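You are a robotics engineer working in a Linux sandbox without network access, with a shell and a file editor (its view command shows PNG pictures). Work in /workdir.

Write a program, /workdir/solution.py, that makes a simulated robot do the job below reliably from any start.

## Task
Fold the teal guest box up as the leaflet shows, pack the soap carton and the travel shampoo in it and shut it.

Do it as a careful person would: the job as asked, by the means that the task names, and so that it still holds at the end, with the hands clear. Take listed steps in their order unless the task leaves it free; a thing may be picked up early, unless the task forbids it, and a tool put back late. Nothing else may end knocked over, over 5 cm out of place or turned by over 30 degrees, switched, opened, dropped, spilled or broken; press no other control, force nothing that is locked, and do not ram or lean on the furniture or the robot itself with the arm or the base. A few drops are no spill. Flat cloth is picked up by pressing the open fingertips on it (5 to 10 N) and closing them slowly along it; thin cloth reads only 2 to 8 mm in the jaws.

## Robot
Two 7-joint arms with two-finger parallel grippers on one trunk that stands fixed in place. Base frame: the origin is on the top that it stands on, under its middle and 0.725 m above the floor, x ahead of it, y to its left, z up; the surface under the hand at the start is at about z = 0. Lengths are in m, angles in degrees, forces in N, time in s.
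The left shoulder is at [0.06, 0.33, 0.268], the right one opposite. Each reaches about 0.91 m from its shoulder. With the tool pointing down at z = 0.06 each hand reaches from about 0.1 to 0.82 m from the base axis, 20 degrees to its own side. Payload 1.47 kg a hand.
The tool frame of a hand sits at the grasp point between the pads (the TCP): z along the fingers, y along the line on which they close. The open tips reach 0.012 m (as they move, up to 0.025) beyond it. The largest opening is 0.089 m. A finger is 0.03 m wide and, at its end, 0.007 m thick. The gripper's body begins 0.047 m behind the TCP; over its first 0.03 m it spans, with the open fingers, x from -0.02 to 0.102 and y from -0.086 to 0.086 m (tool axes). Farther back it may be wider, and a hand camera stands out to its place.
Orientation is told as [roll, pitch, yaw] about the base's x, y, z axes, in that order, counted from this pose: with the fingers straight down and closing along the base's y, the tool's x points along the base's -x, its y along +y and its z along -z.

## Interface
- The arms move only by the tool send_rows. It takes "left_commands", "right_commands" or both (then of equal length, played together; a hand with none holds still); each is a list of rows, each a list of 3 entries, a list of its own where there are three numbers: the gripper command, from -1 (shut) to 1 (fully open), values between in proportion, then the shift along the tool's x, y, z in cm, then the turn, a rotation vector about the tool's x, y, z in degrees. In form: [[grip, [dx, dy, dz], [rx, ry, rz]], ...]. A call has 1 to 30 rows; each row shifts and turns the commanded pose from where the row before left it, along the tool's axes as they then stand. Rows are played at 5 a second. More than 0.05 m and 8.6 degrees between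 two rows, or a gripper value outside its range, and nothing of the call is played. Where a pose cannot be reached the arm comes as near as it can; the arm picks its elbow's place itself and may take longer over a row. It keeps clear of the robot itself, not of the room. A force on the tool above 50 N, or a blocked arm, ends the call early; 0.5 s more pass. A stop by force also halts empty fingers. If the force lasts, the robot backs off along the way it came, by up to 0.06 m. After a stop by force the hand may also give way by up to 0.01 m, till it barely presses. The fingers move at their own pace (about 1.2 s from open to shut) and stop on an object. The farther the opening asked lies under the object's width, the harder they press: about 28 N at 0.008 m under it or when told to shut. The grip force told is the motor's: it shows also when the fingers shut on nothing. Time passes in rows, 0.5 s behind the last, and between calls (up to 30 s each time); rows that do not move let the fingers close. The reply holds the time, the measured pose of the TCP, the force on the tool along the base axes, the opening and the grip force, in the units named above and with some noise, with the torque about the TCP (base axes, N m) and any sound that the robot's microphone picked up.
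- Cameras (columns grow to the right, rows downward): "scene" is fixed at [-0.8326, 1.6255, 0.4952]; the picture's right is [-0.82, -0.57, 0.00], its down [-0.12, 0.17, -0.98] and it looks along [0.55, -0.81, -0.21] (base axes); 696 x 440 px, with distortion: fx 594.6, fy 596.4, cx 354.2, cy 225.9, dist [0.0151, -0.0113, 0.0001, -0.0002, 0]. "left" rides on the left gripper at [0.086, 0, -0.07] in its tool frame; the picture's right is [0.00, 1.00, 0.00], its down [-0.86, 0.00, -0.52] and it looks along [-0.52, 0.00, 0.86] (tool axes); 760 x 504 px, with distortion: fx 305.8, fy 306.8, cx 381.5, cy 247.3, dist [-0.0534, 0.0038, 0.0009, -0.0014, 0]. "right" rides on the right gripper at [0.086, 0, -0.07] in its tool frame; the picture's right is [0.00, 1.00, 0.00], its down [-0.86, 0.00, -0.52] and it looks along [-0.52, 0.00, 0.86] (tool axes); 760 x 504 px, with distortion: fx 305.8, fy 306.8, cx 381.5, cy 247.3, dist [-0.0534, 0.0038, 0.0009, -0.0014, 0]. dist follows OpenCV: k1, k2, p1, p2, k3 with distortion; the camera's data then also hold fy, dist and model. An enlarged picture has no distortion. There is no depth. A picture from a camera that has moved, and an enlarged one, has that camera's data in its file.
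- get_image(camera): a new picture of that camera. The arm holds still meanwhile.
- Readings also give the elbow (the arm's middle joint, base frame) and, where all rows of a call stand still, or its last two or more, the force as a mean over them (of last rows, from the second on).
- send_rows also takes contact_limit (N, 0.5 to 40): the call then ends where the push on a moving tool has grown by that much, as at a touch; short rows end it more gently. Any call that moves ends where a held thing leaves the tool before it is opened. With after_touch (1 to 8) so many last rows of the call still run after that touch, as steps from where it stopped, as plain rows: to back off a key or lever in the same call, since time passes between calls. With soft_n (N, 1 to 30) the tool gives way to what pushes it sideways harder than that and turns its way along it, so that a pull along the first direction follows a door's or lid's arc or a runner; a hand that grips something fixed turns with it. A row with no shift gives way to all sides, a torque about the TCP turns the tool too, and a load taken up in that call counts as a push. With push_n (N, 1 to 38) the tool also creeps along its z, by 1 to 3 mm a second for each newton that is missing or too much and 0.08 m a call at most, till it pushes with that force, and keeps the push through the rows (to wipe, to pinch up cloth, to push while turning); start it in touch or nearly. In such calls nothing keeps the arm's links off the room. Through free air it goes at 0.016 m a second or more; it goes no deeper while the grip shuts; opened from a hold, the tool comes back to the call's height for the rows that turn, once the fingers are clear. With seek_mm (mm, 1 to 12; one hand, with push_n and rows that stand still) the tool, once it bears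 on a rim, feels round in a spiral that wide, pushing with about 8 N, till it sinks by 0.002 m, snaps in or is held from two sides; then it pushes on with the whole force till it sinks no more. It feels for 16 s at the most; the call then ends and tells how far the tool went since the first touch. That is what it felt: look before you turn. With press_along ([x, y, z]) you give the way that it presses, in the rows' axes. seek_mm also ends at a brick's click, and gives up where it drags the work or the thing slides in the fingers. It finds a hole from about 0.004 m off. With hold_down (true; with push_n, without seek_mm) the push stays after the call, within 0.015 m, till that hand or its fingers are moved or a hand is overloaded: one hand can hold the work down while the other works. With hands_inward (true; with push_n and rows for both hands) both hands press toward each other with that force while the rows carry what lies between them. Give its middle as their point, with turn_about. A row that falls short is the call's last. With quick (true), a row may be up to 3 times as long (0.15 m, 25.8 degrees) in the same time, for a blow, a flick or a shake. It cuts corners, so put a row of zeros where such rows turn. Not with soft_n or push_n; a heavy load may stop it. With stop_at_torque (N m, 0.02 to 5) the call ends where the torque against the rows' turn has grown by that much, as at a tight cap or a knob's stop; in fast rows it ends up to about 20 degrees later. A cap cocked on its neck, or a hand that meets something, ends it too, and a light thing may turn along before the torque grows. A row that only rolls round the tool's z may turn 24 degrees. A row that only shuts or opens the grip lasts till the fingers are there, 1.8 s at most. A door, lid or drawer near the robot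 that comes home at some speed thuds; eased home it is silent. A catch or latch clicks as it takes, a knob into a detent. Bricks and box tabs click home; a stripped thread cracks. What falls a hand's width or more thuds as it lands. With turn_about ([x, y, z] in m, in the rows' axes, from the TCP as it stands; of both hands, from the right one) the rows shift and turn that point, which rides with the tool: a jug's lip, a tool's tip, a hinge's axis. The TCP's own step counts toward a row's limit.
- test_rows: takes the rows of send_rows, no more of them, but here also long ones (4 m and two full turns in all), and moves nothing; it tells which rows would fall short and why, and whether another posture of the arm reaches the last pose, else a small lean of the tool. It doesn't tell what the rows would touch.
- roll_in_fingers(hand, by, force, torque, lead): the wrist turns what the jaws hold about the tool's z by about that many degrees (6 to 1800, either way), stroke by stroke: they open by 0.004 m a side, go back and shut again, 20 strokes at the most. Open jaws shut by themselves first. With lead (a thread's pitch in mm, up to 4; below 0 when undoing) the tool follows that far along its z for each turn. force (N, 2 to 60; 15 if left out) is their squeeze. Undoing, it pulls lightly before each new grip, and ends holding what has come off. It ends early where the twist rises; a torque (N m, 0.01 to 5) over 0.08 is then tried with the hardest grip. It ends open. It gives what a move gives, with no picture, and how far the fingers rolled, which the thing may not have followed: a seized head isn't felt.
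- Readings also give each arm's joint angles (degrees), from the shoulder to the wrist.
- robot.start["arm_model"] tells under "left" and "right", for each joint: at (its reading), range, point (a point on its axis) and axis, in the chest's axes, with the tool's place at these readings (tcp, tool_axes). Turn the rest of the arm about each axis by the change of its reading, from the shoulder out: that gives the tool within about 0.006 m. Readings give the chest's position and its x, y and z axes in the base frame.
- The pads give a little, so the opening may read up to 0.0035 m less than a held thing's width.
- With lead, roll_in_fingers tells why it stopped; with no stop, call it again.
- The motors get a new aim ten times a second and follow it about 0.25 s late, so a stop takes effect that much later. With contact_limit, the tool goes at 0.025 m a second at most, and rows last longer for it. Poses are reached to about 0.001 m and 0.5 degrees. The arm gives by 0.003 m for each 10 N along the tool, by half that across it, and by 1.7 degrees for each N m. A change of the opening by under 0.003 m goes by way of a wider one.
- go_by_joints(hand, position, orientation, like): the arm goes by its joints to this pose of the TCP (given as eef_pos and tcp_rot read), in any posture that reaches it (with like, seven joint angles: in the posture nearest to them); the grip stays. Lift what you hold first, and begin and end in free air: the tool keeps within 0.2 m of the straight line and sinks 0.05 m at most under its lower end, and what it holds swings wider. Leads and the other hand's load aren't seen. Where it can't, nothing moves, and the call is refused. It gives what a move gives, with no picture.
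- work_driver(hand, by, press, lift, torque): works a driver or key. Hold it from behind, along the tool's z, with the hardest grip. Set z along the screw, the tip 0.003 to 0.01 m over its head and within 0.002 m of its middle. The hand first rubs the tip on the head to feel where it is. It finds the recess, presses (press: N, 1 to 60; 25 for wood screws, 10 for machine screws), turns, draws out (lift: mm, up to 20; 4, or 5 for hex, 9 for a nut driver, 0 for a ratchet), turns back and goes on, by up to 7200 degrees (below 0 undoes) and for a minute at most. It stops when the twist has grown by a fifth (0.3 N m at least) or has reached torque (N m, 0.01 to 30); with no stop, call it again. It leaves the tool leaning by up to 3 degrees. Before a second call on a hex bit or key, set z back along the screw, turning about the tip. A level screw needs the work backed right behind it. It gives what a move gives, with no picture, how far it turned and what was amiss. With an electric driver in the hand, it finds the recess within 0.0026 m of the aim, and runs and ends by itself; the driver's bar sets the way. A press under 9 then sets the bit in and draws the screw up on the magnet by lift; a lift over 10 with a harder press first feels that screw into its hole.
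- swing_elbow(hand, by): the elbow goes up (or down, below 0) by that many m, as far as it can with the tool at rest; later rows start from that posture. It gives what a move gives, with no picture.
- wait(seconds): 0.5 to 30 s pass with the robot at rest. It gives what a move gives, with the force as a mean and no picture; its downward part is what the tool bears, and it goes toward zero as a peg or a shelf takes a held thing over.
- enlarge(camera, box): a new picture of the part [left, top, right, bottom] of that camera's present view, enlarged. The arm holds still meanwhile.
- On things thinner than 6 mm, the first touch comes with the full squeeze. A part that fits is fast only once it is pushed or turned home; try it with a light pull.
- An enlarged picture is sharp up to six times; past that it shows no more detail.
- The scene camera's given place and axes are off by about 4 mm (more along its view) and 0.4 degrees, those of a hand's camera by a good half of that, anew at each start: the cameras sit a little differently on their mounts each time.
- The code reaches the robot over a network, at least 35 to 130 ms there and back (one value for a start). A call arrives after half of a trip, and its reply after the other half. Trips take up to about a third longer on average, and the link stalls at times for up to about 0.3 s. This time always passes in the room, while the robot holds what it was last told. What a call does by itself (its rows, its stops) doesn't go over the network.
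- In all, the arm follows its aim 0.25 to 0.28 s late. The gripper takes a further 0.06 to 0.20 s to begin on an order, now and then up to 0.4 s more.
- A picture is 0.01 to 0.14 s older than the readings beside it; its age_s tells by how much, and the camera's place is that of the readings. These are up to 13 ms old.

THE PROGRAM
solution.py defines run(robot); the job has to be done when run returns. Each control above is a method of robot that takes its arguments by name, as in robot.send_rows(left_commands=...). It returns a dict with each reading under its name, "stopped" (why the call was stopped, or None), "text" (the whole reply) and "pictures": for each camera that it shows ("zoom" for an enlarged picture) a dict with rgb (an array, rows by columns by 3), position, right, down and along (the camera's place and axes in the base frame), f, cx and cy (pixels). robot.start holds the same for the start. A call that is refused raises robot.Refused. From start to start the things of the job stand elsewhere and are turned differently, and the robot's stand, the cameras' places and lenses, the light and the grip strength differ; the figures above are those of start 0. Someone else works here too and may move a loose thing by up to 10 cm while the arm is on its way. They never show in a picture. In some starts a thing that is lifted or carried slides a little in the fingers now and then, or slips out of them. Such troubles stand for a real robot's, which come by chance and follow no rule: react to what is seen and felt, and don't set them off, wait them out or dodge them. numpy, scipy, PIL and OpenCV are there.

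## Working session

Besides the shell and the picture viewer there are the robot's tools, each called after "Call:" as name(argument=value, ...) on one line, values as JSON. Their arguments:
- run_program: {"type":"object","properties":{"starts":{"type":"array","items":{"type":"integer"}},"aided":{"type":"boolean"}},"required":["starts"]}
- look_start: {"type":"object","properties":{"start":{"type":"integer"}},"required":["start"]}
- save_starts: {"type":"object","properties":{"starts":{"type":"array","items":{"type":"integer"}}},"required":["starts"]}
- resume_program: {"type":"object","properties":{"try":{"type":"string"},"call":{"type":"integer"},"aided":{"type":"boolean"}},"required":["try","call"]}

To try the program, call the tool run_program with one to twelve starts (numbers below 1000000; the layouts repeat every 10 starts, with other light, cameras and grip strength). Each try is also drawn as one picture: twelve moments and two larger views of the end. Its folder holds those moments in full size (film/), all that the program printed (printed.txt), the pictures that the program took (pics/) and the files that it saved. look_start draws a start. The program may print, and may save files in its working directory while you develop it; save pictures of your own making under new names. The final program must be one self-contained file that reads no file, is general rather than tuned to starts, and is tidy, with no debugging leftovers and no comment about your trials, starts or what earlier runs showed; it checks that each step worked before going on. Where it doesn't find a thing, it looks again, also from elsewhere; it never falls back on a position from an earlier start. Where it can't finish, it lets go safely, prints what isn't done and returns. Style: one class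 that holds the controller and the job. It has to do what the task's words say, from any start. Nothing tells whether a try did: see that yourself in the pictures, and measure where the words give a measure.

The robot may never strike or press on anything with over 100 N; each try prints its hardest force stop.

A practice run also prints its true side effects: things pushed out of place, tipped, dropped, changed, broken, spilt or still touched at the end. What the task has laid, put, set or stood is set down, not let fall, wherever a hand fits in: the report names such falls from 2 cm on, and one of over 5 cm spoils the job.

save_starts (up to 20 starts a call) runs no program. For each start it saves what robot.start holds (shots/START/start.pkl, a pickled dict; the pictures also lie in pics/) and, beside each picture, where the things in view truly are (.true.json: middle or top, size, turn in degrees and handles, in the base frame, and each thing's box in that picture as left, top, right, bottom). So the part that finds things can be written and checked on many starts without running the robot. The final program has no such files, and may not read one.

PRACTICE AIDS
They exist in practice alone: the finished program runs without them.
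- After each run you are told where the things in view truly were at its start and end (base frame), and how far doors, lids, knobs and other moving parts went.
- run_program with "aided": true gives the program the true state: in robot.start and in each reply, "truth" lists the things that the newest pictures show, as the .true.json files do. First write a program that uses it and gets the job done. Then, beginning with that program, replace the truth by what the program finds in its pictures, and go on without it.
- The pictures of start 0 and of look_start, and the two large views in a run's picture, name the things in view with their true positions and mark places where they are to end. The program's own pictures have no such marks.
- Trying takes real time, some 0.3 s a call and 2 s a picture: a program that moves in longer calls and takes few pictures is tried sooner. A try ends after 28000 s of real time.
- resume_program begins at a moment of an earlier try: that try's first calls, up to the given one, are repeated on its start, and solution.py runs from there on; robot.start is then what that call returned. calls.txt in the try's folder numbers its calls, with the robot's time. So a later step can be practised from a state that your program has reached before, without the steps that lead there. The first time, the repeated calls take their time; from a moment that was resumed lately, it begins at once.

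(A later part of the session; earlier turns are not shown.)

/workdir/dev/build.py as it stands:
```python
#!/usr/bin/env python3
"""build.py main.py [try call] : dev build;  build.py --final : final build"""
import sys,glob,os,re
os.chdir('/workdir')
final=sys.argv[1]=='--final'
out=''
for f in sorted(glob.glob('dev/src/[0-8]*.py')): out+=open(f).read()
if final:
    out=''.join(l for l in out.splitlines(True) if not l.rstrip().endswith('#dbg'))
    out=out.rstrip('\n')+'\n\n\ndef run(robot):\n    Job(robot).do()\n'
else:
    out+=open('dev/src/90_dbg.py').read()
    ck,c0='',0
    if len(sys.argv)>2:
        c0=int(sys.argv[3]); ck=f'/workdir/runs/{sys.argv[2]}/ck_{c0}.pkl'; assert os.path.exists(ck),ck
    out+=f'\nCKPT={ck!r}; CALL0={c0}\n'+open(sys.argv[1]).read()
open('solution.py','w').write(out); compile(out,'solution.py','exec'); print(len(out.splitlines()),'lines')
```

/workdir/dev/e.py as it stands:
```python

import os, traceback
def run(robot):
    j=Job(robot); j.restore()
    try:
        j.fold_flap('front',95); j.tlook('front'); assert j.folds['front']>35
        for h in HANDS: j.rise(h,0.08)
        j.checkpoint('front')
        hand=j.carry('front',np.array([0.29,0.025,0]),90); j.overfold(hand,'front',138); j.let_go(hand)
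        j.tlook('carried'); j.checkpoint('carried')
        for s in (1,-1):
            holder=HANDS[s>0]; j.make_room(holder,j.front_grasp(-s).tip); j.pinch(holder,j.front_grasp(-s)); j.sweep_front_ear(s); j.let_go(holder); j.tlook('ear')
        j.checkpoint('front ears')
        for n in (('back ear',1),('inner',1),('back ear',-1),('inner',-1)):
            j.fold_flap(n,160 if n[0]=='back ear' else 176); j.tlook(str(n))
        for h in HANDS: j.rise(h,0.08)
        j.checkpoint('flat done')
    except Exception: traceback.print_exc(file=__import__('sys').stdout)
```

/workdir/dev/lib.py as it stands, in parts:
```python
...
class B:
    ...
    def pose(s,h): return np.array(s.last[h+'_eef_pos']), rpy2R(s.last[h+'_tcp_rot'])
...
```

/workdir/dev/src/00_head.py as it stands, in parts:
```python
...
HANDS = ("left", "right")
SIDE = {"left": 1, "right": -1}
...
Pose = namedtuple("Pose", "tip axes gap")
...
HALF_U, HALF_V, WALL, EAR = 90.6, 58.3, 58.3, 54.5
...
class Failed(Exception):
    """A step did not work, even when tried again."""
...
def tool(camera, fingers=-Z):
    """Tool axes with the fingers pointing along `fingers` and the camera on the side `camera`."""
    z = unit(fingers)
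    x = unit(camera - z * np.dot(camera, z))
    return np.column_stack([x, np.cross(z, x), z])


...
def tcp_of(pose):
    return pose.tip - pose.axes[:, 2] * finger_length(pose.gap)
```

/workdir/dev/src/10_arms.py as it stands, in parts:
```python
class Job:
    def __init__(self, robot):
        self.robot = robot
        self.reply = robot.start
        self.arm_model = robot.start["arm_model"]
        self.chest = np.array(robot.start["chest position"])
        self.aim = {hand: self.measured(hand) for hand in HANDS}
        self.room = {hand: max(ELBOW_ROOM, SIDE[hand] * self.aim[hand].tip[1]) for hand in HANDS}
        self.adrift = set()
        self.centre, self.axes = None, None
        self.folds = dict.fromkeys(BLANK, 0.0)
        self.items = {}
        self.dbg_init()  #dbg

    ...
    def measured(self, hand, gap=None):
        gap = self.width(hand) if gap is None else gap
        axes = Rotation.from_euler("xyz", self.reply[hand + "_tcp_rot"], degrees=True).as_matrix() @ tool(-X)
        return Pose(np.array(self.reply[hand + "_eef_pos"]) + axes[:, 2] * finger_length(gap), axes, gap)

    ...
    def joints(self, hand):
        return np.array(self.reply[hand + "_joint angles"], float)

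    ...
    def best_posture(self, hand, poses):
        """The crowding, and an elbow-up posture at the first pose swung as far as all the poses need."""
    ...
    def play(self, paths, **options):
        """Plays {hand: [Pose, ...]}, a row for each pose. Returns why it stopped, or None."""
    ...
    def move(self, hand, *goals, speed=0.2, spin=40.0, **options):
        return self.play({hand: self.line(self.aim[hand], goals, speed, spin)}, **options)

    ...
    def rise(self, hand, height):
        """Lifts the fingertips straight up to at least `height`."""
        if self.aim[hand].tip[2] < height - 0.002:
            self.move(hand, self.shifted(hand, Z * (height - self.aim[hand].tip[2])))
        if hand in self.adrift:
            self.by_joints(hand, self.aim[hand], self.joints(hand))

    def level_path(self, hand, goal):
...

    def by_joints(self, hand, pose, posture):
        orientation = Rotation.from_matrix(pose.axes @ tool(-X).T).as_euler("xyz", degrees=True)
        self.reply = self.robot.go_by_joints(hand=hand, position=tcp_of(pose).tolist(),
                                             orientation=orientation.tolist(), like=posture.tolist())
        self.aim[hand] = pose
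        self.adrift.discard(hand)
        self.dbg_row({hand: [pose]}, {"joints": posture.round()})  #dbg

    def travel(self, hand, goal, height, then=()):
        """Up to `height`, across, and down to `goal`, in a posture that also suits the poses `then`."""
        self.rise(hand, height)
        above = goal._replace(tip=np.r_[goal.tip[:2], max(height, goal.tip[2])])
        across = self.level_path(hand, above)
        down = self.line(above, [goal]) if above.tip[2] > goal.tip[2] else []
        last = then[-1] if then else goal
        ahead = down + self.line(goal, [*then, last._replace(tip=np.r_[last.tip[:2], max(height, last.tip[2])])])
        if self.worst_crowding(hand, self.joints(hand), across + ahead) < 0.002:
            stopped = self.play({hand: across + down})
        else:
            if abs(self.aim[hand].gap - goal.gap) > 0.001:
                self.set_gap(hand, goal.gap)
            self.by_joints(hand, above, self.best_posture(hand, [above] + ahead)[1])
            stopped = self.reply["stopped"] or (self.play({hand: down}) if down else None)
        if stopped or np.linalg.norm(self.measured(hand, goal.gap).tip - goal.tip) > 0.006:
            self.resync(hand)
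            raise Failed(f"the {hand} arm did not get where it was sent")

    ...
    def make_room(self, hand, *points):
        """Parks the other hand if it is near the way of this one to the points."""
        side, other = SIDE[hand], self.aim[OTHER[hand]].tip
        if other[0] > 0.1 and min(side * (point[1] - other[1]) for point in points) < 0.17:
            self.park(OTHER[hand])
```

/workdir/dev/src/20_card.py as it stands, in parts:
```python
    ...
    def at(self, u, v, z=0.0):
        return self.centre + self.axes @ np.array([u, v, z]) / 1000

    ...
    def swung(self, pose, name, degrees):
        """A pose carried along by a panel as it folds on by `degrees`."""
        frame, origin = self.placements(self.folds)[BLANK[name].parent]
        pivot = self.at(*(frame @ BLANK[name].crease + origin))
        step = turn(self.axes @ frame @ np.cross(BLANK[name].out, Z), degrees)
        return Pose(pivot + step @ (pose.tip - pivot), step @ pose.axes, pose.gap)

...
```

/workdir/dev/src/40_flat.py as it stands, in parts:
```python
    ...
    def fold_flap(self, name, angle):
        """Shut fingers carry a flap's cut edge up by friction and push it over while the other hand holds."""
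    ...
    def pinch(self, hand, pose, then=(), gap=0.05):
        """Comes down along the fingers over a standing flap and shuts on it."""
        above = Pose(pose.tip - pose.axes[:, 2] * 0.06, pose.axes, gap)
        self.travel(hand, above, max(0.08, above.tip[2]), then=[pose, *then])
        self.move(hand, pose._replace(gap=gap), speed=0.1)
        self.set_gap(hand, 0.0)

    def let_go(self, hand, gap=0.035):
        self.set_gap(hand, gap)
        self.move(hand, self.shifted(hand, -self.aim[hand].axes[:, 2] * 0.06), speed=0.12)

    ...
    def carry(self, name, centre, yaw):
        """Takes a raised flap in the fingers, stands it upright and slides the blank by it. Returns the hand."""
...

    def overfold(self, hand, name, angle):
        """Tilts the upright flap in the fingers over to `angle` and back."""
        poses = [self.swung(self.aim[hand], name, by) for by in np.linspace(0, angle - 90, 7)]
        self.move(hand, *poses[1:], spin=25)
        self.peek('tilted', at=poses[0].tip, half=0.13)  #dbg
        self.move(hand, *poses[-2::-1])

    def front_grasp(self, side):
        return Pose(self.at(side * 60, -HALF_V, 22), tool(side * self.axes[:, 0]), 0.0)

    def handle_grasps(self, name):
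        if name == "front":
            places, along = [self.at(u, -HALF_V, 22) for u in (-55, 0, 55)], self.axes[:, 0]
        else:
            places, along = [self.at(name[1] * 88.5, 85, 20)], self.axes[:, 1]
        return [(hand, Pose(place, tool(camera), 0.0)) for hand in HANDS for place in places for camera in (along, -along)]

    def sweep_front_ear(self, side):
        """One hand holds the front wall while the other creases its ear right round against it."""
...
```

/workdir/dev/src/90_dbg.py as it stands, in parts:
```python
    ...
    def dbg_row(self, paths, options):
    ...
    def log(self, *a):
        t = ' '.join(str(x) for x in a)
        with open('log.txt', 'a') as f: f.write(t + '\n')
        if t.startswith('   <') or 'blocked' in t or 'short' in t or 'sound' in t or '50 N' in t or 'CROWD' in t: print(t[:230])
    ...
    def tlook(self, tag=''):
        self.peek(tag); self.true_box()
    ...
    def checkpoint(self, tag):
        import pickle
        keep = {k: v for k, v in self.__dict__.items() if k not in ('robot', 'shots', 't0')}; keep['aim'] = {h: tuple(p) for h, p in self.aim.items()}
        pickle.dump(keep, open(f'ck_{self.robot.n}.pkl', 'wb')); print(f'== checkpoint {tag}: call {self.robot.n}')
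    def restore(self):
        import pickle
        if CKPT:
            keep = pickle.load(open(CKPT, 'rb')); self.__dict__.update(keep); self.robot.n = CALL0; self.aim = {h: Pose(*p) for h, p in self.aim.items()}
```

```bash
cd /workdir && python3 - <<'EOF'
p='dev/src/10_arms.py'; s=open(p).read()
s=s.replace('''        self.reply = self.robot.go_by_joints(hand=hand, position=tcp_of(pose).tolist(),
                                             orientation=orientation.tolist(), like=posture.tolist())
        self.aim[hand] = pose
        self.adrift.discard(hand)
        self.dbg_row({hand: [pose]}, {"joints": posture.round()})  #dbg
''','''        try:
            self.reply = self.robot.go_by_joints(hand=hand, position=tcp_of(pose).tolist(),
                                                 orientation=orientation.tolist(), like=posture.tolist())
        except self.robot.Refused:
            self.log('   <refused', hand, pose.tip)  #dbg
            return False
        self.aim[hand] = pose
        self.adrift.discard(hand)
        self.dbg_row({hand: [pose]}, {"joints": posture.round()})  #dbg
        return True
''')
s=s.replace('''    def by_joints(self, hand, pose, posture):
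''','''    def by_joints(self, hand, pose, posture):
        """Goes to the pose in the posture nearest to `posture`. False if the arm finds no way."""
''')
s=s.replace('''            self.by_joints(hand, above, self.best_posture(hand, [above] + ahead)[1])
            stopped = self.reply["stopped"] or (self.play({hand: down}) if down else None)
''','''            posture = self.best_posture(hand, [above] + ahead)[1]
            if not self.by_joints(hand, above, posture):
                detour = Pose(np.array([0.32, SIDE[hand] * 0.3, 0.2]), tool(X), goal.gap)
                self.by_joints(hand, detour, self.best_posture(hand, [detour])[1])
                if not self.by_joints(hand, above, posture):
                    raise Failed(f"the {hand} arm finds no way")
            stopped = self.reply["stopped"] or (self.play({hand: down}) if down else None)
''')
open(p,'w').write(s)
EOF
sed -i 's/j=Job(robot); j.restore()/j=Job(robot); j.restore(); j.tlook("start")/' dev/e.py; python3 dev/build.py dev/e.py 022_start1 20
```

```text
817 lines
```

Call:
resume_program(try="022_start1", call=20, aided=true)

```text
start 1: the program ran to its end; ended at 103 s after 40 calls; force stops 0; side effects: none; picture: runs/025_start1/film.png
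truly, at the start (base frame, m): teal guest box middle [0.199, 0.208, 0.001], turned 73.0 degrees; soap carton middle [0.16, -0.071, 0.012], turned 161.0 degrees; teal guest box inside top [0.195, 0.209, 0.002], turned 73.0 degrees; travel shampoo middle [0.102, 0.669, 0.011], turned 112.0 degrees; teal guest box front wall middle [0.282, 0.182, 0.001], turned to 0.0 degrees (shut 90.0, open 0.0); teal guest box left front ear middle [0.246, 0.074, 0.001], turned to -0.0 degrees (shut 90.0, open 0.0); teal guest box right front ear middle [0.315, 0.292, 0.001], turned to -0.0 degrees (shut 90.0, open 0.0); teal guest box left outer wall middle [0.163, 0.094, 0.001], turned to -0.0 degrees (shut 90.0, open 0.0); teal guest box left wall top middle [0.153, 0.064, 0.001], turned to 0.0 degrees (shut 90.0, open 0.0); teal guest box left inner wall middle [0.144, 0.034, 0.001], turned to 0.0 degrees (shut 90.0, open 0.0); teal guest box right outer wall middle [0.234, 0.323, 0.001], turned to -0.0 degrees (shut 90.0, open 0.0); teal guest box right wall top middle [0.244, 0.353, 0.001], turned to 0.0 degrees (shut 90.0, open 0.0)
truly, at the end (base frame, m): teal guest box middle [0.29, 0.024, 0.001], turned 90.0 degrees; soap carton middle [0.269, -0.346, 0.012], turned 90.0 degrees; teal guest box inside top [0.286, 0.025, 0.002], turned 90.0 degrees; travel shampoo middle [0.102, 0.669, 0.011], turned 112.0 degrees; teal guest box right inner wall middle [0.29, 0.207, 0.001], turned to -0.0 degrees (shut 90.0, open 0.0); teal guest box right wall top middle [0.29, 0.176, 0.001], turned to -0.0 degrees (shut 90.0, open 0.0); teal guest box left inner wall middle [0.289, -0.158, 0.002], turned to -0.0 degrees (shut 90.0, open 0.0); teal guest box right front ear middle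 [0.356, 0.139, 0.027], turned to -0.2 degrees (shut 90.0, open 0.0); teal guest box right outer wall middle [0.29, 0.144, 0.001], turned to 0.0 degrees (shut 90.0, open 0.0); teal guest box left wall top middle [0.289, -0.127, 0.001], turned to 0.4 degrees (shut 90.0, open 0.0); teal guest box right back ear middle [0.204, 0.139, 0.001], turned to 0.0 degrees (shut 90.0, open 0.0); teal guest box left front ear middle [0.356, -0.09, 0.027], turned to -0.3 degrees (shut 90.0, open 0.0); teal guest box left outer wall middle [0.289, -0.095, 0.001], turned to 0.4 degrees (shut 90.0, open 0.0); teal guest box left back ear middle [0.203, -0.09, 0.001], turned to 0.1 degrees (shut 90.0, open 0.0); teal guest box front wall middle [0.356, 0.024, 0.029], turned to 73.5 degrees (shut 90.0, open 0.0); teal guest box right lid wing middle [0.114, 0.129, 0.001], turned to 0.2 degrees (shut 90.0, open 0.0)
truly, parts that move: teal guest box front wall turns from 90 (shut) to 0 (open) degrees: 0 at the start, 0 to 136.1 on the way, 73.5 at the end; teal guest box left front ear turns from 90 (shut) to 0 (open) degrees: -0 at the start, -0.3 to -0 on the way, -0.3 at the end; teal guest box right front ear turns from 90 (shut) to 0 (open) degrees: -0 at the start, -0.2 to -0 on the way, -0.2 at the end; teal guest box left outer wall turns from 90 (shut) to 0 (open) degrees: -0 at the start, -0 to 0.4 on the way, 0.4 at the end; teal guest box left wall top turns from 90 (shut) to 0 (open) degrees: 0 at the start, 0 to 0.4 on the way, 0.4 at the end; teal guest box left inner wall turns from 90 (shut) to 0 (open) degrees: 0 at the start, 0 to 0 on the way, -0 at the end; teal guest box right outer wall turns from 90 (shut) to 0 (open) degrees: -0 at the start, -0 to -0 on the way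, 0 at the end; teal guest box right wall top turns from 90 (shut) to 0 (open) degrees: 0 at the start, 0 to 0 on the way, -0 at the end
   <21> start: box=[0.19, 0.146, 0.001] yaw=70.0 tilt=0
   <38> pushed: box=[0.19, 0.145, 0.001] yaw=70.0 tilt=0 FW=96
   <42> front: box=[0.19, 0.145, 0.001] yaw=70.0 tilt=0 FW=48
== checkpoint front: call 44
carry left -0.02
   <50> pinched: box=[0.186, 0.145, 0.001] yaw=70.0 tilt=0 FW=64
[53 91s] overfold l p=[ 0.334 -0.032  0.02 ] b=[-56.9 -43.8  19.8] e=[ 1.1 -1.9  4.7]/5 F=[-0.6, -1.1, 5.7] w=2.2 j=[ 47 -68 175]  left hand out of reach, approached as far as the arm can: row 12 (row 12: the arm would meet the ro
   <54> tilted: box=[0.293, 0.022, 0.003] yaw=90.0 tilt=3 BW=-3 FW=136 L=-2
   <58> carried: box=[0.29, 0.024, 0.001] yaw=90.0 tilt=0 FW=74
== checkpoint carried: call 58
Traceback (most recent call last):
  File "solution.py", line 811, in run
    holder=HANDS[s>0]; j.make_room(holder,j.front_grasp(-s).tip); j.pinch(holder,j.front_grasp(-s)); j.sweep_front_ear(s); j.let_go(holder); j.tlook('ear')
                       ~~~~~~~~~~~^^^^^^^^^^^^^^^^^^^^^^^^^^^^^^
  File "solution.py", line 384, in make_room
    self.park(OTHER[hand])
    ~~~~~~~~~^^^^^^^^^^^^^
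  File "solution.py", line 345, in park
    self.travel(hand, Pose(np.array([0.29, side * 0.25, 0.12]), tool(side * Y), self.aim[hand].gap), 0.1)
    ~~~~~~~~~~~^^^^^^^^^^^^^^^^^^^^^^^^^^^^^^^^^^^^^^^^^^^^^^^^^^^^^^^^^^^^^^^^^^^^^^^^^^^^^^^^^^^^^^^^^^
  File "solution.py", line 341, in travel
    raise Failed(f"the {hand} arm did not get where it was sent")
<run_path>.Failed: the left arm did not get where it was sent
```

```bash
cd /workdir && tail -n +8 runs/025_start1/log.txt | cut -c1-260
```

```text
[28 49s] fold_flap r p=[0.308 0.064 0.005] b=[ -36.9 -139.     5. ] e=[ 0.3 -2.1 -1. ]/0 F=[0.4, -0.1, 0.2] w=0.0 j=[19 -2 77] 
[29 50s] touch_down<fold_flap r p=[ 0.308  0.065 -0.   ] b=[ -35.6 -138.6   -0.1] e=[ 0.3 -0.8  1.9]/0 F=[0.8, 0.2, 0.3] w=0.0 j=[20 -2 77] row 3 (right hand): touch
[30 52s] press_against<fold_flap r p=[ 0.306  0.066 -0.   ] b=[ -36.  -136.3   -0.2] e=[ 0.3 -1.2 -0.1]/0 F=[0.4, -0.1, 0.2] w=0.0 j=[20 -2 77] 
[31 53s] press_against<fold_flap r p=[ 0.304  0.067 -0.   ] b=[ -35.6 -134.3   -0.2] e=[ 0.8 -0.9 -0.1]/0 F=[0.7, 0.6, 0.0] w=0.0 j=[20 -2 77] 
[32 54s] press_against<fold_flap r p=[ 0.302  0.068 -0.   ] b=[ -35.2 -132.2   -0.2] e=[ 1.2 -0.7 -0.1]/0 F=[2.2, -0.6, 2.9] w=0.0 j=[20 -2 78] 
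[33 55s] press_against<fold_flap r p=[ 0.302  0.068 -0.   ] b=[ -35.3 -132.2   -0.2] e=[ 2.8 -1.4 -0.1]/0 F=[4.7, 0.1, 1.7] w=0.0 j=[20 -2 78] 
[34 57s] press_against<fold_flap r p=[ 0.302  0.068 -0.   ] b=[ -35.4 -132.2   -0.2] e=[ 3.5 -1.7 -0.1]/0 F=[5.3, -1.2, 2.9] w=0.0 j=[20 -2 78] 
[35 58s] press_against<fold_flap r p=[0.302 0.067 0.   ] b=[ -35.5 -132.2    0. ] e=[ 4.1 -2.   0.1]/0 F=[8.0, -0.7, 0.3] w=0.0 j=[20 -2 78] 
[36 64s] fold_flap r p=[0.278 0.075 0.041] b=[ -37.2 -106.8   40.7] e=[ 0.4 -2.5 -1.9]/0 F=[2.6, -1.8, 0.4] w=0.0 j=[14  2 70] 
[37 66s] fold_flap r p=[0.243 0.088 0.032] b=[-36.1 -69.1  31.7] e=[-0.5 -1.  -0.9]/0 F=[0.9, -1.3, 0.9] w=0.0 j=[20  8 50] 
   <38> pushed: box=[0.19, 0.145, 0.001] yaw=70.0 tilt=0 FW=96
[39 68s] fold_flap r p=[0.292 0.071 0.038] b=[ -35.5 -121.8   37.5] e=[ 1.3 -1.  -1.2]/0 F=[-0.4, -0.4, 0.6] w=0.0 j=[14 -1 79] 
[40 69s] fold_flap r p=[0.308 0.064 0.079] b=[ -36.9 -138.7   78.6] e=[ 0.  -2.  -1.4]/0 F=[-0.2, -0.5, -0.3] w=0.0 j=[ 9 -2 77] 
[41 70s] by_joints<rise<fold_flap r p=[0.307 0.066 0.08 ] b=[ -35.2 -137.4   79.8] e=[-0.6  0.  -0.2]/0 F=[-0.5, 0.3, -0.3] w=0.0 j=[10 -2 77] 
   <42> front: box=[0.19, 0.145, 0.001] yaw=70.0 tilt=0 FW=48
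[43 71s] rise l p=[0.169 0.117 0.073] b=[-33.2  10.4  72.6] e=[ 2.   0.8 -7.4]/0 F=[-0.2, 0.2, -0.4] w=0.3 j=[-41  31 133] 
[44 72s] by_joints<rise l p=[0.167 0.117 0.08 ] b=[-34.4  11.7  79.7] e=[ 0.3  0.2 -0.3]/0 F=[0.0, 0.1, -0.2] w=0.3 j=[-42  31 134] 
[45 74s] rise<travel<park r p=[0.308 0.067 0.099] b=[ -32.9 -137.3   99.3] e=[ 0.   1.3 -0.7]/0 F=[-0.2, -0.6, 0.7] w=0.0 j=[ 8 -1 78] 
[46 76s] by_joints<travel<park r p=[ 0.29 -0.25  0.12] b=[-337.  -229.1  119.9] e=[ 0.  -0.1 -0.1]/0 F=[-0.4, -0.5, 0.5] w=0.0 j=[-47  28  90] 
[47 78s] travel<pinch<carry l p=[0.259 0.061 0.075] b=[-55.1 -93.1  75.3] e=[ 0.5 -0.2  0.9]/0 F=[0.5, 0.3, -0.2] w=59.4 j=[  6  23 111] 
[48 79s] pinch<carry l p=[0.235 0.07  0.02 ] b=[-54.7 -67.6  20.1] e=[0.4 0.1 0.1]/0 F=[-0.7, 0.4, 0.2] w=59.4 j=[ 10  23 111] 
[49 82s] set_gap<pinch<carry l p=[0.234 0.07  0.024] b=[-55.1 -66.5  24.4] e=[-0.7  0.2  4.4]/1 F=[-4.0, 1.2, 11.7] w=1.6 j=[ 10  23 111] 
   <50> pinched: box=[0.186, 0.145, 0.001] yaw=70.0 tilt=0 FW=64
[51 87s] carry l p=[ 0.348 -0.033  0.026] b=[-112.8 -209.6   25.9] e=[ 0.1 -2.7  2.9]/0 F=[-1.1, 1.5, 9.9] w=2.2 j=[ 17  24 150] 
[52 88s] carry l p=[ 0.348 -0.033  0.026] b=[-112.8 -209.6   25.7] e=[ 0.1 -2.7  3.7]/0 F=[-2.1, 0.0, 8.4] w=2.2 j=[ 17  24 150] 
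[53 91s] overfold l p=[ 0.334 -0.032  0.02 ] b=[-56.9 -43.8  19.8] e=[ 1.1 -1.9  4.7]/5 F=[-0.6, -1.1, 5.7] w=2.2 j=[ 47 -68 175]  left hand out of reach, approached as far as the arm can: row 12 (row 12: the arm would meet the robot's body; short by 0.003 m a
   <54> tilted: box=[0.293, 0.022, 0.003] yaw=90.0 tilt=3 BW=-3 FW=136 L=-2
[55 94s] overfold l p=[ 0.352 -0.03   0.025] b=[-55.5 -62.4  25.3] e=[ 4.1 -0.5  3.3]/5 F=[2.8, 1.4, 6.4] w=2.2 j=[ 22 -36 121] 
[56 98s] set_gap<let_go l p=[ 0.35  -0.03   0.022] b=[-54.7 -60.3  21.6] e=[ 2.   0.3 -0.4]/6 F=[-0.1, -0.4, 0.2] w=35.1 j=[ 22 -35 120] 
[57 99s] let_go l p=[ 0.355 -0.03   0.082] b=[-55.1 -64.8  81.9] e=[ 6.5 -0.1 -0.1]/6 F=[0.4, -0.3, -0.9] w=35.1 j=[ 14 -39 126] 
   <58> carried: box=[0.29, 0.024, 0.001] yaw=90.0 tilt=0 FW=74
[59 101s] rise<travel<park l p=[ 0.356 -0.03   0.098] b=[-53.9 -66.2  97.8] e=[ 7.9  0.1 -2.2]/6 F=[0.0, -0.4, -0.3] w=35.1 j=[ 13 -40 127] 
[60 103s] travel<park<make_room l p=[0.299 0.25  0.122] b=[225.5  -9.4 122.1] e=[ 9.4 -0.5  2.1]/6 F=[-0.6, 0.0, 0.1] w=35.1 j=[-45 -43 132] 
```

View /workdir/runs/025_start1/sheet0.png

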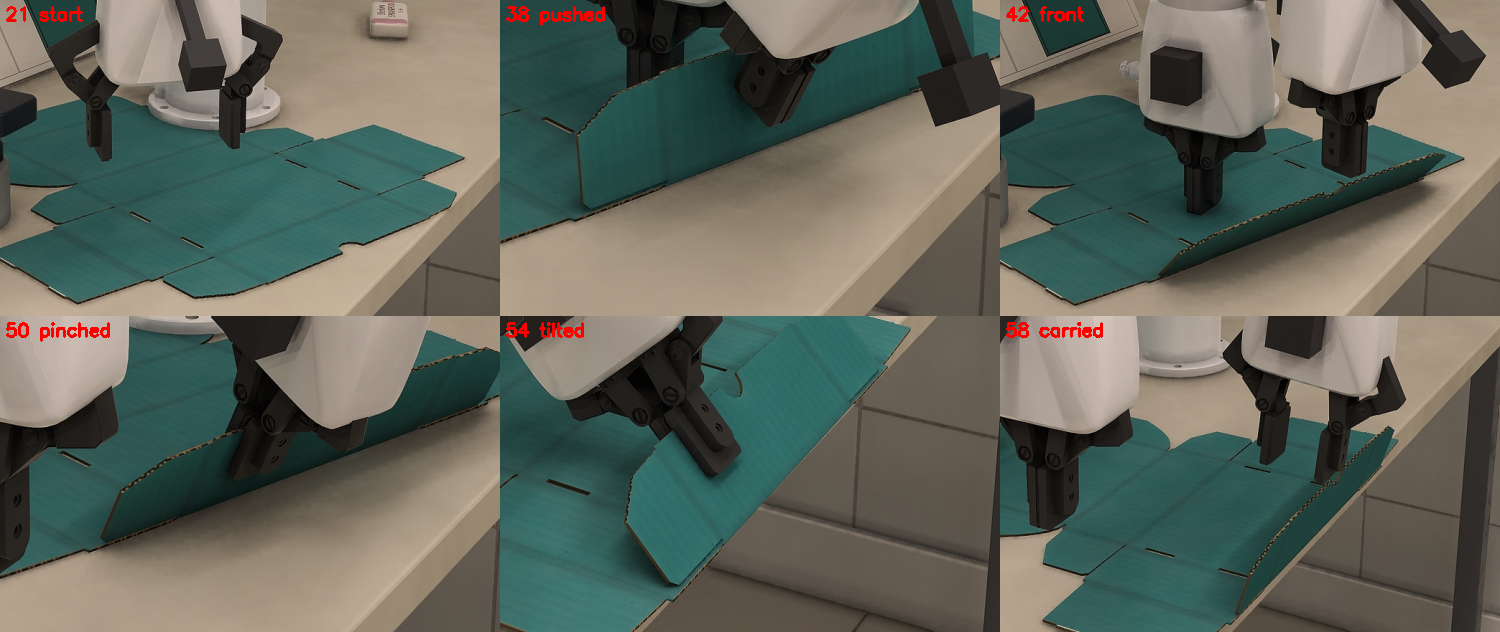

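```bash
cd /workdir && python3 - <<'EOF'
p='dev/src/10_arms.py'; s=open(p).read()
s=s.replace('''        self.adrift.discard(hand)
''','')
s=s.replace('''        if hand in self.adrift:
            self.by_joints(hand, self.aim[hand], self.joints(hand))
''','''        self.true_up(hand)

    def true_up(self, hand):
        """In free air: takes out what touches and rows that fell short have left of an error."""
        aim, now = self.aim[hand], self.measured(hand, self.aim[hand].gap)
        twist = Rotation.from_matrix(aim.axes.T @ now.axes).magnitude()
        if np.linalg.norm(aim.tip - now.tip) + 0.05 * twist > 0.0018:
            self.by_joints(hand, aim, self.joints(hand))
''')
open(p,'w').write(s)
p='dev/src/00_head.py'; s=open(p).read()
s=s.replace("        self.adrift = set()\n","")
open(p,'w').write(s)
EOF
grep -n "adrift" -r dev/src; grep -n "def resync" -A5 dev/src/*.py
```

```text
dev/src/10_arms.py:9:        self.adrift = set()
dev/src/10_arms.py:34:        self.adrift.add(hand)
dev/src/10_arms.py:31:    def resync(self, hand):
dev/src/10_arms.py-32-        """After a touch the commanded pose is known only roughly, till the next move by joints."""
dev/src/10_arms.py-33-        self.aim[hand] = self.measured(hand, self.aim[hand].gap)
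dev/src/10_arms.py-34-        self.adrift.add(hand)
dev/src/10_arms.py-35-
dev/src/10_arms.py-36-    # ------------------------------------------------------------------ the arms' postures
```

```bash
cd /workdir && sed -i '/self.adrift/d' dev/src/10_arms.py && python3 - <<'EOF'
p='dev/src/40_flat.py'; s=open(p).read()
s=s.replace("self.at(side * 60, -HALF_V, 22)","self.at(side * 60, -HALF_V, 29)").replace("self.at(u, -HALF_V, 22)","self.at(u, -HALF_V, 29)").replace("self.at(name[1] * 88.5, 85, 20)","self.at(name[1] * 88.5, 85, 25)")
a=s.index('    def overfold(self'); b=s.index('    def front_grasp(self')
s=s[:a]+'''    def hold_front(self, side, crease_to=90):
        """The hand on this side takes the front wall, tilts it over to `crease_to` and holds it upright."""
        hand, upright = HANDS[side < 0], self.front_grasp(side)
        first = self.swung(upright, "front", np.clip(self.folds["front"] - 90, -25, 0))
        poses = [self.swung(upright, "front", by) for by in np.linspace(0, crease_to - 90, 7)]
        self.make_room(hand, upright.tip)
        self.pinch(hand, first, poses, gap=0.06)
        self.move(hand, *poses, *poses[-2::-1], spin=25)
        return hand

'''+s[b:]
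open(p,'w').write(s)
EOF
cat > dev/e.py <<'EOF'

import os, traceback
def run(robot):
    j=Job(robot); j.restore(); j.tlook("start")
    try:
        hand=j.carry('front',np.array([0.29,0.025,0]),90); j.let_go(hand)
        j.tlook('carried'); j.checkpoint('carried')
        for s in (1,-1):
            holder=j.hold_front(-s,138 if s>0 else 90); j.sweep_front_ear(s); j.let_go(holder); j.tlook('ear')
        j.checkpoint('front ears')
        for n in (('back ear',1),('inner',1),('back ear',-1),('inner',-1)):
            j.fold_flap(n,160 if n[0]=='back ear' else 176); j.tlook(str(n))
        for h in HANDS: j.rise(h,0.08)
        j.checkpoint('flat done')
    except Exception: traceback.print_exc(file=__import__('sys').stdout)
EOF
python3 dev/build.py dev/e.py 025_start1 44
```

```text
820 lines
```

Call:
resume_program(try="025_start1", call=44, aided=true)

```text
start 1: the program ran to its end; ended at 199 s after 70 calls; force stops 1, the hardest at 54 N; side effects: guestbox back is still touched; picture: runs/026_start1/film.png
truly, at the start (base frame, m): teal guest box middle [0.199, 0.208, 0.001], turned 73.0 degrees; soap carton middle [0.16, -0.071, 0.012], turned 161.0 degrees; teal guest box inside top [0.195, 0.209, 0.002], turned 73.0 degrees; travel shampoo middle [0.102, 0.669, 0.011], turned 112.0 degrees; teal guest box front wall middle [0.282, 0.182, 0.001], turned to 0.0 degrees (shut 90.0, open 0.0); teal guest box left front ear middle [0.246, 0.074, 0.001], turned to -0.0 degrees (shut 90.0, open 0.0); teal guest box right front ear middle [0.315, 0.292, 0.001], turned to -0.0 degrees (shut 90.0, open 0.0); teal guest box left outer wall middle [0.163, 0.094, 0.001], turned to -0.0 degrees (shut 90.0, open 0.0); teal guest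 box left wall top middle [0.153, 0.064, 0.001], turned to 0.0 degrees (shut 90.0, open 0.0); teal guest box left inner wall middle [0.144, 0.034, 0.001], turned to 0.0 degrees (shut 90.0, open 0.0); teal guest box right outer wall middle [0.234, 0.323, 0.001], turned to -0.0 degrees (shut 90.0, open 0.0); teal guest box right wall top middle [0.244, 0.353, 0.001], turned to 0.0 degrees (shut 90.0, open 0.0)
truly, at the end (base frame, m): teal guest box middle [0.25, 0.029, 0.001], turned 90.0 degrees; soap carton middle [0.269, -0.346, 0.012], turned 90.0 degrees; teal guest box inside top [0.246, 0.029, 0.002], turned 90.0 degrees; travel shampoo middle [0.102, 0.669, 0.011], turned 112.0 degrees; teal guest box left back ear middle [0.164, -0.085, 0.001], turned to 1.1 degrees (shut 90.0, open 0.0); teal guest box back wall middle [0.162, 0.029, 0.001], turned to -0.0 degrees (shut 90.0, open 0.0); teal guest box left outer wall middle [0.25, -0.091, 0.001], turned to 0.1 degrees (shut 90.0, open 0.0); teal guest box left lid wing middle [0.074, -0.075, 0.001], turned to 0.7 degrees (shut 90.0, open 0.0); teal guest box lid middle [0.076, 0.029, 0.001], turned to 0.1 degrees (shut 90.0, open 0.0); teal guest box left wall top middle [0.25, -0.122, 0.001], turned to 0.3 degrees (shut 90.0, open 0.0); teal guest box left front ear middle [0.295, -0.058, 0.036], turned to 91.8 degrees (shut 90.0, open 0.0); teal guest box left inner wall middle [0.25, -0.153, 0.001], turned to -0.0 degrees (shut 90.0, open 0.0); teal guest box front wall middle [0.319, 0.029, 0.028], turned to 68.5 degrees (shut 90.0, open 0.0); teal guest box right back ear middle [0.164, 0.143, 0.001], turned to 0.1 degrees (shut 90.0, open 0.0); teal guest box tuck flap middle [-0.007, 0.029, 0.001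], turned to 0.4 degrees (shut 90.0, open 0.0); teal guest box right front ear middle [0.294, 0.119, 0.036], turned to 86.6 degrees (shut 90.0, open 0.0)
truly, parts that move: teal guest box front wall turns from 90 (shut) to 0 (open) degrees: 0 at the start, 0 to 97.5 on the way, 68.5 at the end; teal guest box left front ear turns from 90 (shut) to 0 (open) degrees: -0 at the start, -0.3 to 170.9 on the way, 91.8 at the end; teal guest box right front ear turns from 90 (shut) to 0 (open) degrees: -0 at the start, -0.2 to 163.4 on the way, 86.6 at the end; teal guest box left outer wall turns from 90 (shut) to 0 (open) degrees: -0 at the start, -0 to 0.1 on the way, 0.1 at the end; teal guest box left wall top turns from 90 (shut) to 0 (open) degrees: 0 at the start, 0 to 0.4 on the way, 0.3 at the end; teal guest box left inner wall turns from 90 (shut) to 0 (open) degrees: 0 at the start, 0 to 0 on the way, -0 at the end; teal guest box right outer wall turns from 90 (shut) to 0 (open) degrees: -0 at the start, -0 to 0.1 on the way, 0 at the end; teal guest box right wall top turns from 90 (shut) to 0 (open) degrees: 0 at the start, 0 to 0 on the way, 0 at the end
35 -0.037  0.026] b=[-61.4 -70.5  26. ] e=[ 0.3 -1.4 -0.3]/0 F=[0.1, 0.3, 0.7] w=60.2 CROWD0=0.029 j=[ 37  60 144] 
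[62 107s] set_gap<pinch<hold_front r p=[ 0.334 -0.035  0.03 ] b=[-59.1 -69.3  30. ] e=[-0.8  0.9  3.6]/1 F=[-3.1, -1.1, 10.8] w=2.4 CROWD0=0.028 j=[ 37  60 143] 
   <66> swept: box=[0.268, 0.026, 0.001] yaw=90.0 tilt=0 FW=90 RFE=163
   <72> ear: box=[0.256, 0.025, 0.001] yaw=89.0 tilt=0 FW=68 RFE=87
[81 147s] by_joints<true_up<rise r p=[ 0.29 -0.25  0.12] b=[-274.3  -38.7  120.1] e=[-0.1  0.   0.1]/0 F=[0.2, 0.0, 0.3] w=34.5 CROWD3=0.014 j=[  59 -134   75] 
[82 150s] set_gap<travel<sweep_front_ear r p=[ 0.29 -0.25  0.12] b=[-274.3  -38.7  120.2] e=[-0.1  0.1  0.2]/0 F=[-0.3, 0.0, -0.1] w=0.0 CROWD3=0.014 j=[  59 -134   75] 
   <86> swept: box=[0.256, 0.024, 0.001] yaw=89.0 tilt=0 FW=90 LFE=171 RFE=87
   <92> ear: box=[0.247, 0.025, 0.001] yaw=90.0 tilt=0 FW=69 LFE=92 RFE=87
== checkpoint front ears: call 92
[95 175s] rise<travel<hold_down r p=[ 0.292 -0.103  0.09 ] b=[-127.7  -44.7   90.3] e=[0.2 0.4 0.3]/0 F=[1.3, 0.4, -0.4] w=0.0 CROWD0=0.004 j=[-20  28 125] 
[100 181s] fold_flap l p=[0.165 0.187 0.056] b=[162.5  82.   55.8] e=[ 0.  -1.5 49.8]/0 F=[-0.1, 0.9, 0.0] w=0.0 CROWD3=0.027 j=[-70 -49 175]  left hand out of reach, approached as far as the arm can: row 1 (row 1: joint 4, 7 at i
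[101 182s] touch_down<fold_flap l p=[0.166 0.187 0.047] b=[161.6  80.9  47.3] e=[ 1.1 -2.4 49.3]/1 F=[-0.6, 0.0, 0.3] w=0.0 CROWD3=0.021 j=[-66 -50 176] 
[102 184s] press_against<fold_flap l p=[0.166 0.185 0.047] b=[160.3  81.4  47.3] e=[ 0.6 -1.2 49.3]/1 F=[0.9, 0.4, -0.2] w=0.0 CROWD3=0.020 j=[-66 -50 176] 
[103 185s] press_against<fold_flap l p=[0.166 0.183 0.047] b=[158.   81.   47.4] e=[ 1.  -1.  49.4]/0 F=[-0.5, -0.1, 0.4] w=0.0 CROWD3=0.013 j=[-64 -49 176] 
   <111> ('back ear', 1): box=[0.25, 0.029, 0.001] yaw=90.0 tilt=0 LFE=92
   <refused left [0.25   0.2605 0.08  ]
   <refused left [0.25   0.2605 0.08  ]
Traceback (most recent call last):
  File "solution.py", line 817, in run
    j.fold_flap(n,160 if n[0]=='back ear' else 176); j.tlook(str(n))
    ~~~~~~~~~~~^^^^^^^^^^^^^^^^^^^^^^^^^^^^^^^^^^^^
  File "solution.py", line 514, in fold_flap
    self.travel(hand, Pose(start + Z * 0.08, tool(out), 0.0), 0.08, then=[first, *over])
    ~~~~~~~~~~~^^^^^^^^^^^^^^^^^^^^^^^^^^^^^^^^^^^^^^^^^^^^^^^^^^^^^^^^^^^^^^^^^^^^^^^^^
  File "solution.py", line 340, in travel
    raise Failed(f"the {hand} arm finds no way")
<run_path>.Failed: the left arm finds no way
```

```bash
cd /workdir && cat runs/026_start1/log.txt | cut -c1-250 | awk 'NR<58' | sed 's/p=\[[^]]*\] //'
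```

```text
   <45> start: box=[0.19, 0.145, 0.001] yaw=70.0 tilt=0 FW=48
[46 74s] rise<travel<park r b=[ -33.2 -137.8   99. ] e=[ 0.4  0.8 -1. ]/0 F=[0.1, -0.2, 0.4] w=0.3 j=[ 8 -1 77] 
[47 76s] by_joints<travel<park r b=[-337.4 -229.1  119.3] e=[-0.1 -0.4 -0.7]/0 F=[-0.3, 0.3, -1.0] w=0.3 j=[-47  28  90] 
[48 78s] travel<pinch<carry l b=[-55.1 -96.6  81.9] e=[ 0.9 -0.5  1.1]/0 F=[-1.1, 0.4, -0.2] w=59.2 j=[  5  23 110] 
[49 79s] pinch<carry l b=[-54.8 -70.1  27. ] e=[0.  0.2 0.7]/0 F=[0.5, -1.0, -1.5] w=59.2 j=[ 10  24 111] 
[50 82s] set_gap<pinch<carry l b=[-55.3 -69.6  30.7] e=[-0.6 -0.1  4.4]/1 F=[-3.8, 1.6, 12.8] w=3.5 j=[ 10  24 111] 
   <51> pinched: box=[0.182, 0.147, 0.001] yaw=70.0 tilt=0 FW=58
[52 87s] carry l b=[-113.4 -209.6   34.2] e=[-0.1 -3.2  4.2]/0 F=[-2.5, 1.3, 14.0] w=2.1 j=[ 16  25 149] 
[53 88s] carry l b=[-113.3 -209.7   34.2] e=[-0.  -3.2  5.2]/0 F=[-2.3, 0.7, 12.6] w=2.1 j=[ 16  25 149] 
[54 91s] set_gap<let_go l b=[-54.3 -58.   29. ] e=[-0.3  0.7 -0. ]/0 F=[-0.6, 0.1, 0.5] w=34.4 j=[ 16  25 150] 
[55 92s] let_go l b=[-54.7 -58.2  89.7] e=[-0.1  0.3  0.7]/0 F=[-0.5, 0.6, 0.6] w=34.4 j=[  8  27 145] 
   <56> carried: box=[0.265, 0.024, 0.001] yaw=90.0 tilt=0 FW=51
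[57 94s] rise<travel<park l b=[-53.8 -83.  100.5] e=[-0.3  0.2  0.5]/0 F=[0.4, 0.2, 0.3] w=34.4 j=[  7  27 145] 
[58 97s] travel<park<make_room l b=[227.  -23.8 120.2] e=[-1.2  1.   0.2]/0 F=[0.2, 0.1, -0.6] w=34.4 j=[-43   6 105] 
[59 100s] set_gap<travel<pinch r b=[-273.   -25.   120.2] e=[0.  1.  0.2]/0 F=[0.0, -0.1, -0.1] w=60.2 j=[-46  28  90] 
[60 102s] by_joints<travel<pinch r b=[-59.9 -95.7  80.7] e=[ 0.2  0.1 -0. ]/0 F=[0.1, -0.7, -0.2] w=60.2 CROWD0=0.031 j=[ 34  64 141] 
[61 104s] pinch<hold_front r b=[-61.4 -70.5  26. ] e=[ 0.3 -1.4 -0.3]/0 F=[0.1, 0.3, 0.7] w=60.2 CROWD0=0.029 j=[ 37  60 144] 
[62 107s] set_gap<pinch<hold_front r b=[-59.1 -69.3  30. ] e=[-0.8  0.9  3.6]/1 F=[-3.1, -1.1, 10.8] w=2.4 CROWD0=0.028 j=[ 37  60 143] 
[63 115s] hold_front r b=[-57.2 -61.9  34.7] e=[3.6 2.8 5.7]/0 F=[0.4, -0.8, 15.6] w=1.7 j=[ 15 -70 120] 
[64 118s] travel<sweep_front_ear l b=[112.2 -78.8  20.5] e=[0.8 0.3 0.5]/0 F=[0.0, -0.2, 1.3] w=0.2 j=[ -2  20 123] 
[65 122s] sweep_front_ear l b=[ 65.9 -38.1  20.3] e=[-0.5  0.8  0.3]/0 F=[-0.3, -0.2, 0.5] w=0.2 j=[ -2  26 133] 
   <66> swept: box=[0.268, 0.026, 0.001] yaw=90.0 tilt=0 FW=90 RFE=163
[67 125s] sweep_front_ear l b=[113.8 -38.6  19.8] e=[ 0.9  1.3 -0.2]/0 F=[0.1, -0.2, 0.1] w=0.2 j=[ -8  22 124] 
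[68 126s] sweep_front_ear l b=[128.6 -36.9  19.9] e=[-0.8  1.1 -0.1]/0 F=[0.6, -0.2, 0.5] w=0.2 j=[-10  21 120] 
[69 127s] rise<sweep_front_ear l b=[127.4 -37.7  79.9] e=[-0.  -0.1 -0.1]/0 F=[0.1, -0.2, 0.5] w=0.2 j=[-22  17 119] 
[70 130s] set_gap<let_go r b=[-59.7 -58.6  27.5] e=[ 0.3  0.3 -1.5]/0 F=[-0.6, 0.7, -0.4] w=34.5 j=[ 15 -68 118] 
[71 131s] let_go r b=[-59.8 -60.3  88. ] e=[ 2.   0.2 -1. ]/0 F=[0.8, -0.9, 0.0] w=34.5 j=[  13 -106  124] 
   <72> ear: box=[0.256, 0.025, 0.001] yaw=89.0 tilt=0 FW=68 RFE=87
[73 133s] rise<travel<park r b=[-58.9 -69.3  98.9] e=[ 1.   0.9 -1.1]/0 F=[0.3, 0.1, -0.4] w=34.5 j=[  16 -108  122] 
[74 134s] by_joints<true_up<rise r b=[-59.7 -68.4  99.6] e=[ 0.1  0.1 -0.4]/0 F=[-0.5, -0.7, -0.7] w=34.5 j=[  19 -106  119] 
[75 136s] travel<park<make_room r b=[-275.8  -36.1  122.1] e=[-2.7 -1.4  2.1]/0 F=[-0.3, -0.1, 0.4] w=34.5 j=[  57 -137   77] 
[76 136s] rise<travel<pinch l b=[127.3 -44.3  82. ] e=[-0.2  0.  -0.8]/0 F=[0.2, -0.7, 0.4] w=0.2 j=[-22  17 119] 
[77 138s] travel<pinch<hold_front l b=[ 60.6 -90.3  81.2] e=[-0.4  0.6 -1.6]/0 F=[0.2, -0.7, 0.4] w=59.5 j=[  9  15 117] 
[78 139s] pinch<hold_front l b=[ 59.5 -68.7  25.6] e=[ 0.  -0.5 -1.4]/0 F=[0.0, -0.1, 0.0] w=59.5 j=[ 13  16 117] 
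[79 142s] set_gap<pinch<hold_front l b=[ 59.8 -69.2  27.1] e=[ 0.5 -0.2  0.1]/0 F=[-1.2, -0.4, 2.5] w=2.1 j=[ 13  16 117] 
[80 146s] hold_front l b=[ 59.1 -59.   29.1] e=[ 0.7 -0.9  0.1]/0 F=[0.7, 0.0, 3.1] w=2.1 j=[ -2  19 132] 
[81 147s] by_joints<true_up<rise r b=[-274.3  -38.7  120.1] e=[-0.1  0.   0.1]/0 F=[0.2, 0.0, 0.3] w=34.5 CROWD3=0.014 j=[  59 -134   75] 
[82 150s] set_gap<travel<sweep_front_ear r b=[-274.3  -38.7  120.2] e=[-0.1  0.1  0.2]/0 F=[-0.3, 0.0, -0.1] w=0.0 CROWD3=0.014 j=[  59 -134   75] 
[83 154s] by_joints<travel<sweep_front_ear r b=[-111.9  -78.2   79.9] e=[ 0.2  0.  -0.1]/0 F=[0.6, 0.5, 0.1] w=0.0 j=[ -9  29 128] 
[84 155s] travel<sweep_front_ear r b=[-112.9  -77.    20.7] e=[-1.  -0.9  0.7]/0 F=[-0.9, -0.7, 0.3] w=0.0 j=[  2  30 134] 
[85 159s] sweep_front_ear r b=[-65.4 -39.5  21. ] e=[ 0.9 -0.3  1. ]/0 F=[-0.8, 0.4, 0.9] w=0.0 j=[  3  34 145] 
   <86> swept: box=[0.256, 0.024, 0.001] yaw=89.0 tilt=0 FW=90 LFE=171 RFE=87
[87 162s] sweep_front_ear r b=[-112.4  -37.7   19.9] e=[-0.   0.1 -0.1]/0 F=[0.8, -0.6, -0.4] w=0.0 j=[ -3  32 134] 
[88 163s] sweep_front_ear r b=[-127.5  -38.4   19.4] e=[ 0.7 -0.  -0.6]/0 F=[0.9, 0.5, 1.3] w=0.0 j=[ -5  31 131] 
[89 164s] rise<sweep_front_ear r b=[-126.9  -37.1   79.7] e=[-0.6  0.6 -0.3]/0 F=[-0.3, 0.2, 0.3] w=0.0 j=[-18  29 126] 
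[90 166s] set_gap<let_go l b=[ 60.  -57.9  28.6] e=[-0.4 -0.  -0.4]/0 F=[-0.8, -0.5, 0.1] w=34.8 j=[ -2  19 132] 
[91 168s] let_go l b=[ 59.6 -58.9  88.2] e=[ 0.6 -0.4 -0.8]/0 F=[-0.6, -0.5, -0.8] w=34.8 j=[-12  18 128] 
   <92> ear: box=[0.247, 0.025, 0.001] yaw=90.0 tilt=0 FW=69 LFE=92 RFE=87
[93 172s] set_gap<travel<fold_flap l b=[ 59.2 -68.5  89.1] e=[0.2 0.2 0.1]/0 F=[0.8, -0.7, 0.0] w=0.0 j=[-12  18 128] 
[94 174s] by_joints<travel<fold_flap l b=[163.4  82.3  79.9] e=[-0.3 -0.6 -0.1]/0 F=[0.3, 0.0, -0.1] w=0.0 j=[-68 -30 165] 
[95 175s] rise<travel<hold_down r b=[-127.7  -44.7   90.3] e=[0.2 0.4 0.3]/0 F=[1.3, 0.4, -0.4] w=0.0 CROWD0=0.004 j=[-20  28 125] 
[96 176s] by_joints<travel<hold_down r b=[-61.5  82.   90.1] e=[ 0.  -0.   0.1]/0 F=[0.8, -0.2, 0.0] w=0.0 j=[-32  53 135] 
[97 177s] travel<hold_down<fold_flap r b=[-62.3  81.5   9.2] e=[ 0.5 -0.8  1.2]/0 F=[0.0, 0.0, 0.7] w=0.0 j=[-12  72 142] 
[98 179s] touch_down<hold_down<fold_flap r b=[-61.9  82.2   1.5] e=[-0.2 -0.4  4.5]/0 F=[-0.8, -0.1, 0.9] w=0.0 j=[ -9  76 145] row 4 (right hand): touch
[99 180s] hold_down<fold_flap r b=[-58.8  80.3   1.6] e=[1.7 2.7 0.1]/0 F=[-1.7, -0.3, 4.6] w=0.0 j=[ -8  78 146] row 3 (right hand): the force on the tool passed its limit at 54 N 
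[100 181s] fold_flap l b=[162.5  82.   55.8] e=[ 0.  -1.5 49.8]/0 F=[-0.1, 0.9, 0.0] w=0.0 CROWD3=0.027 j=[-70 -49 175]  left hand out of reach, approached as far as the arm can: row 1 (row 1: joint 4, 7 at its end (1 is at the 
[101 182s] touch_down<fold_flap l b=[161.6  80.9  47.3] e=[ 1.1 -2.4 49.3]/1 F=[-0.6, 0.0, 0.3] w=0.0 CROWD3=0.021 j=[-66 -50 176] 
```

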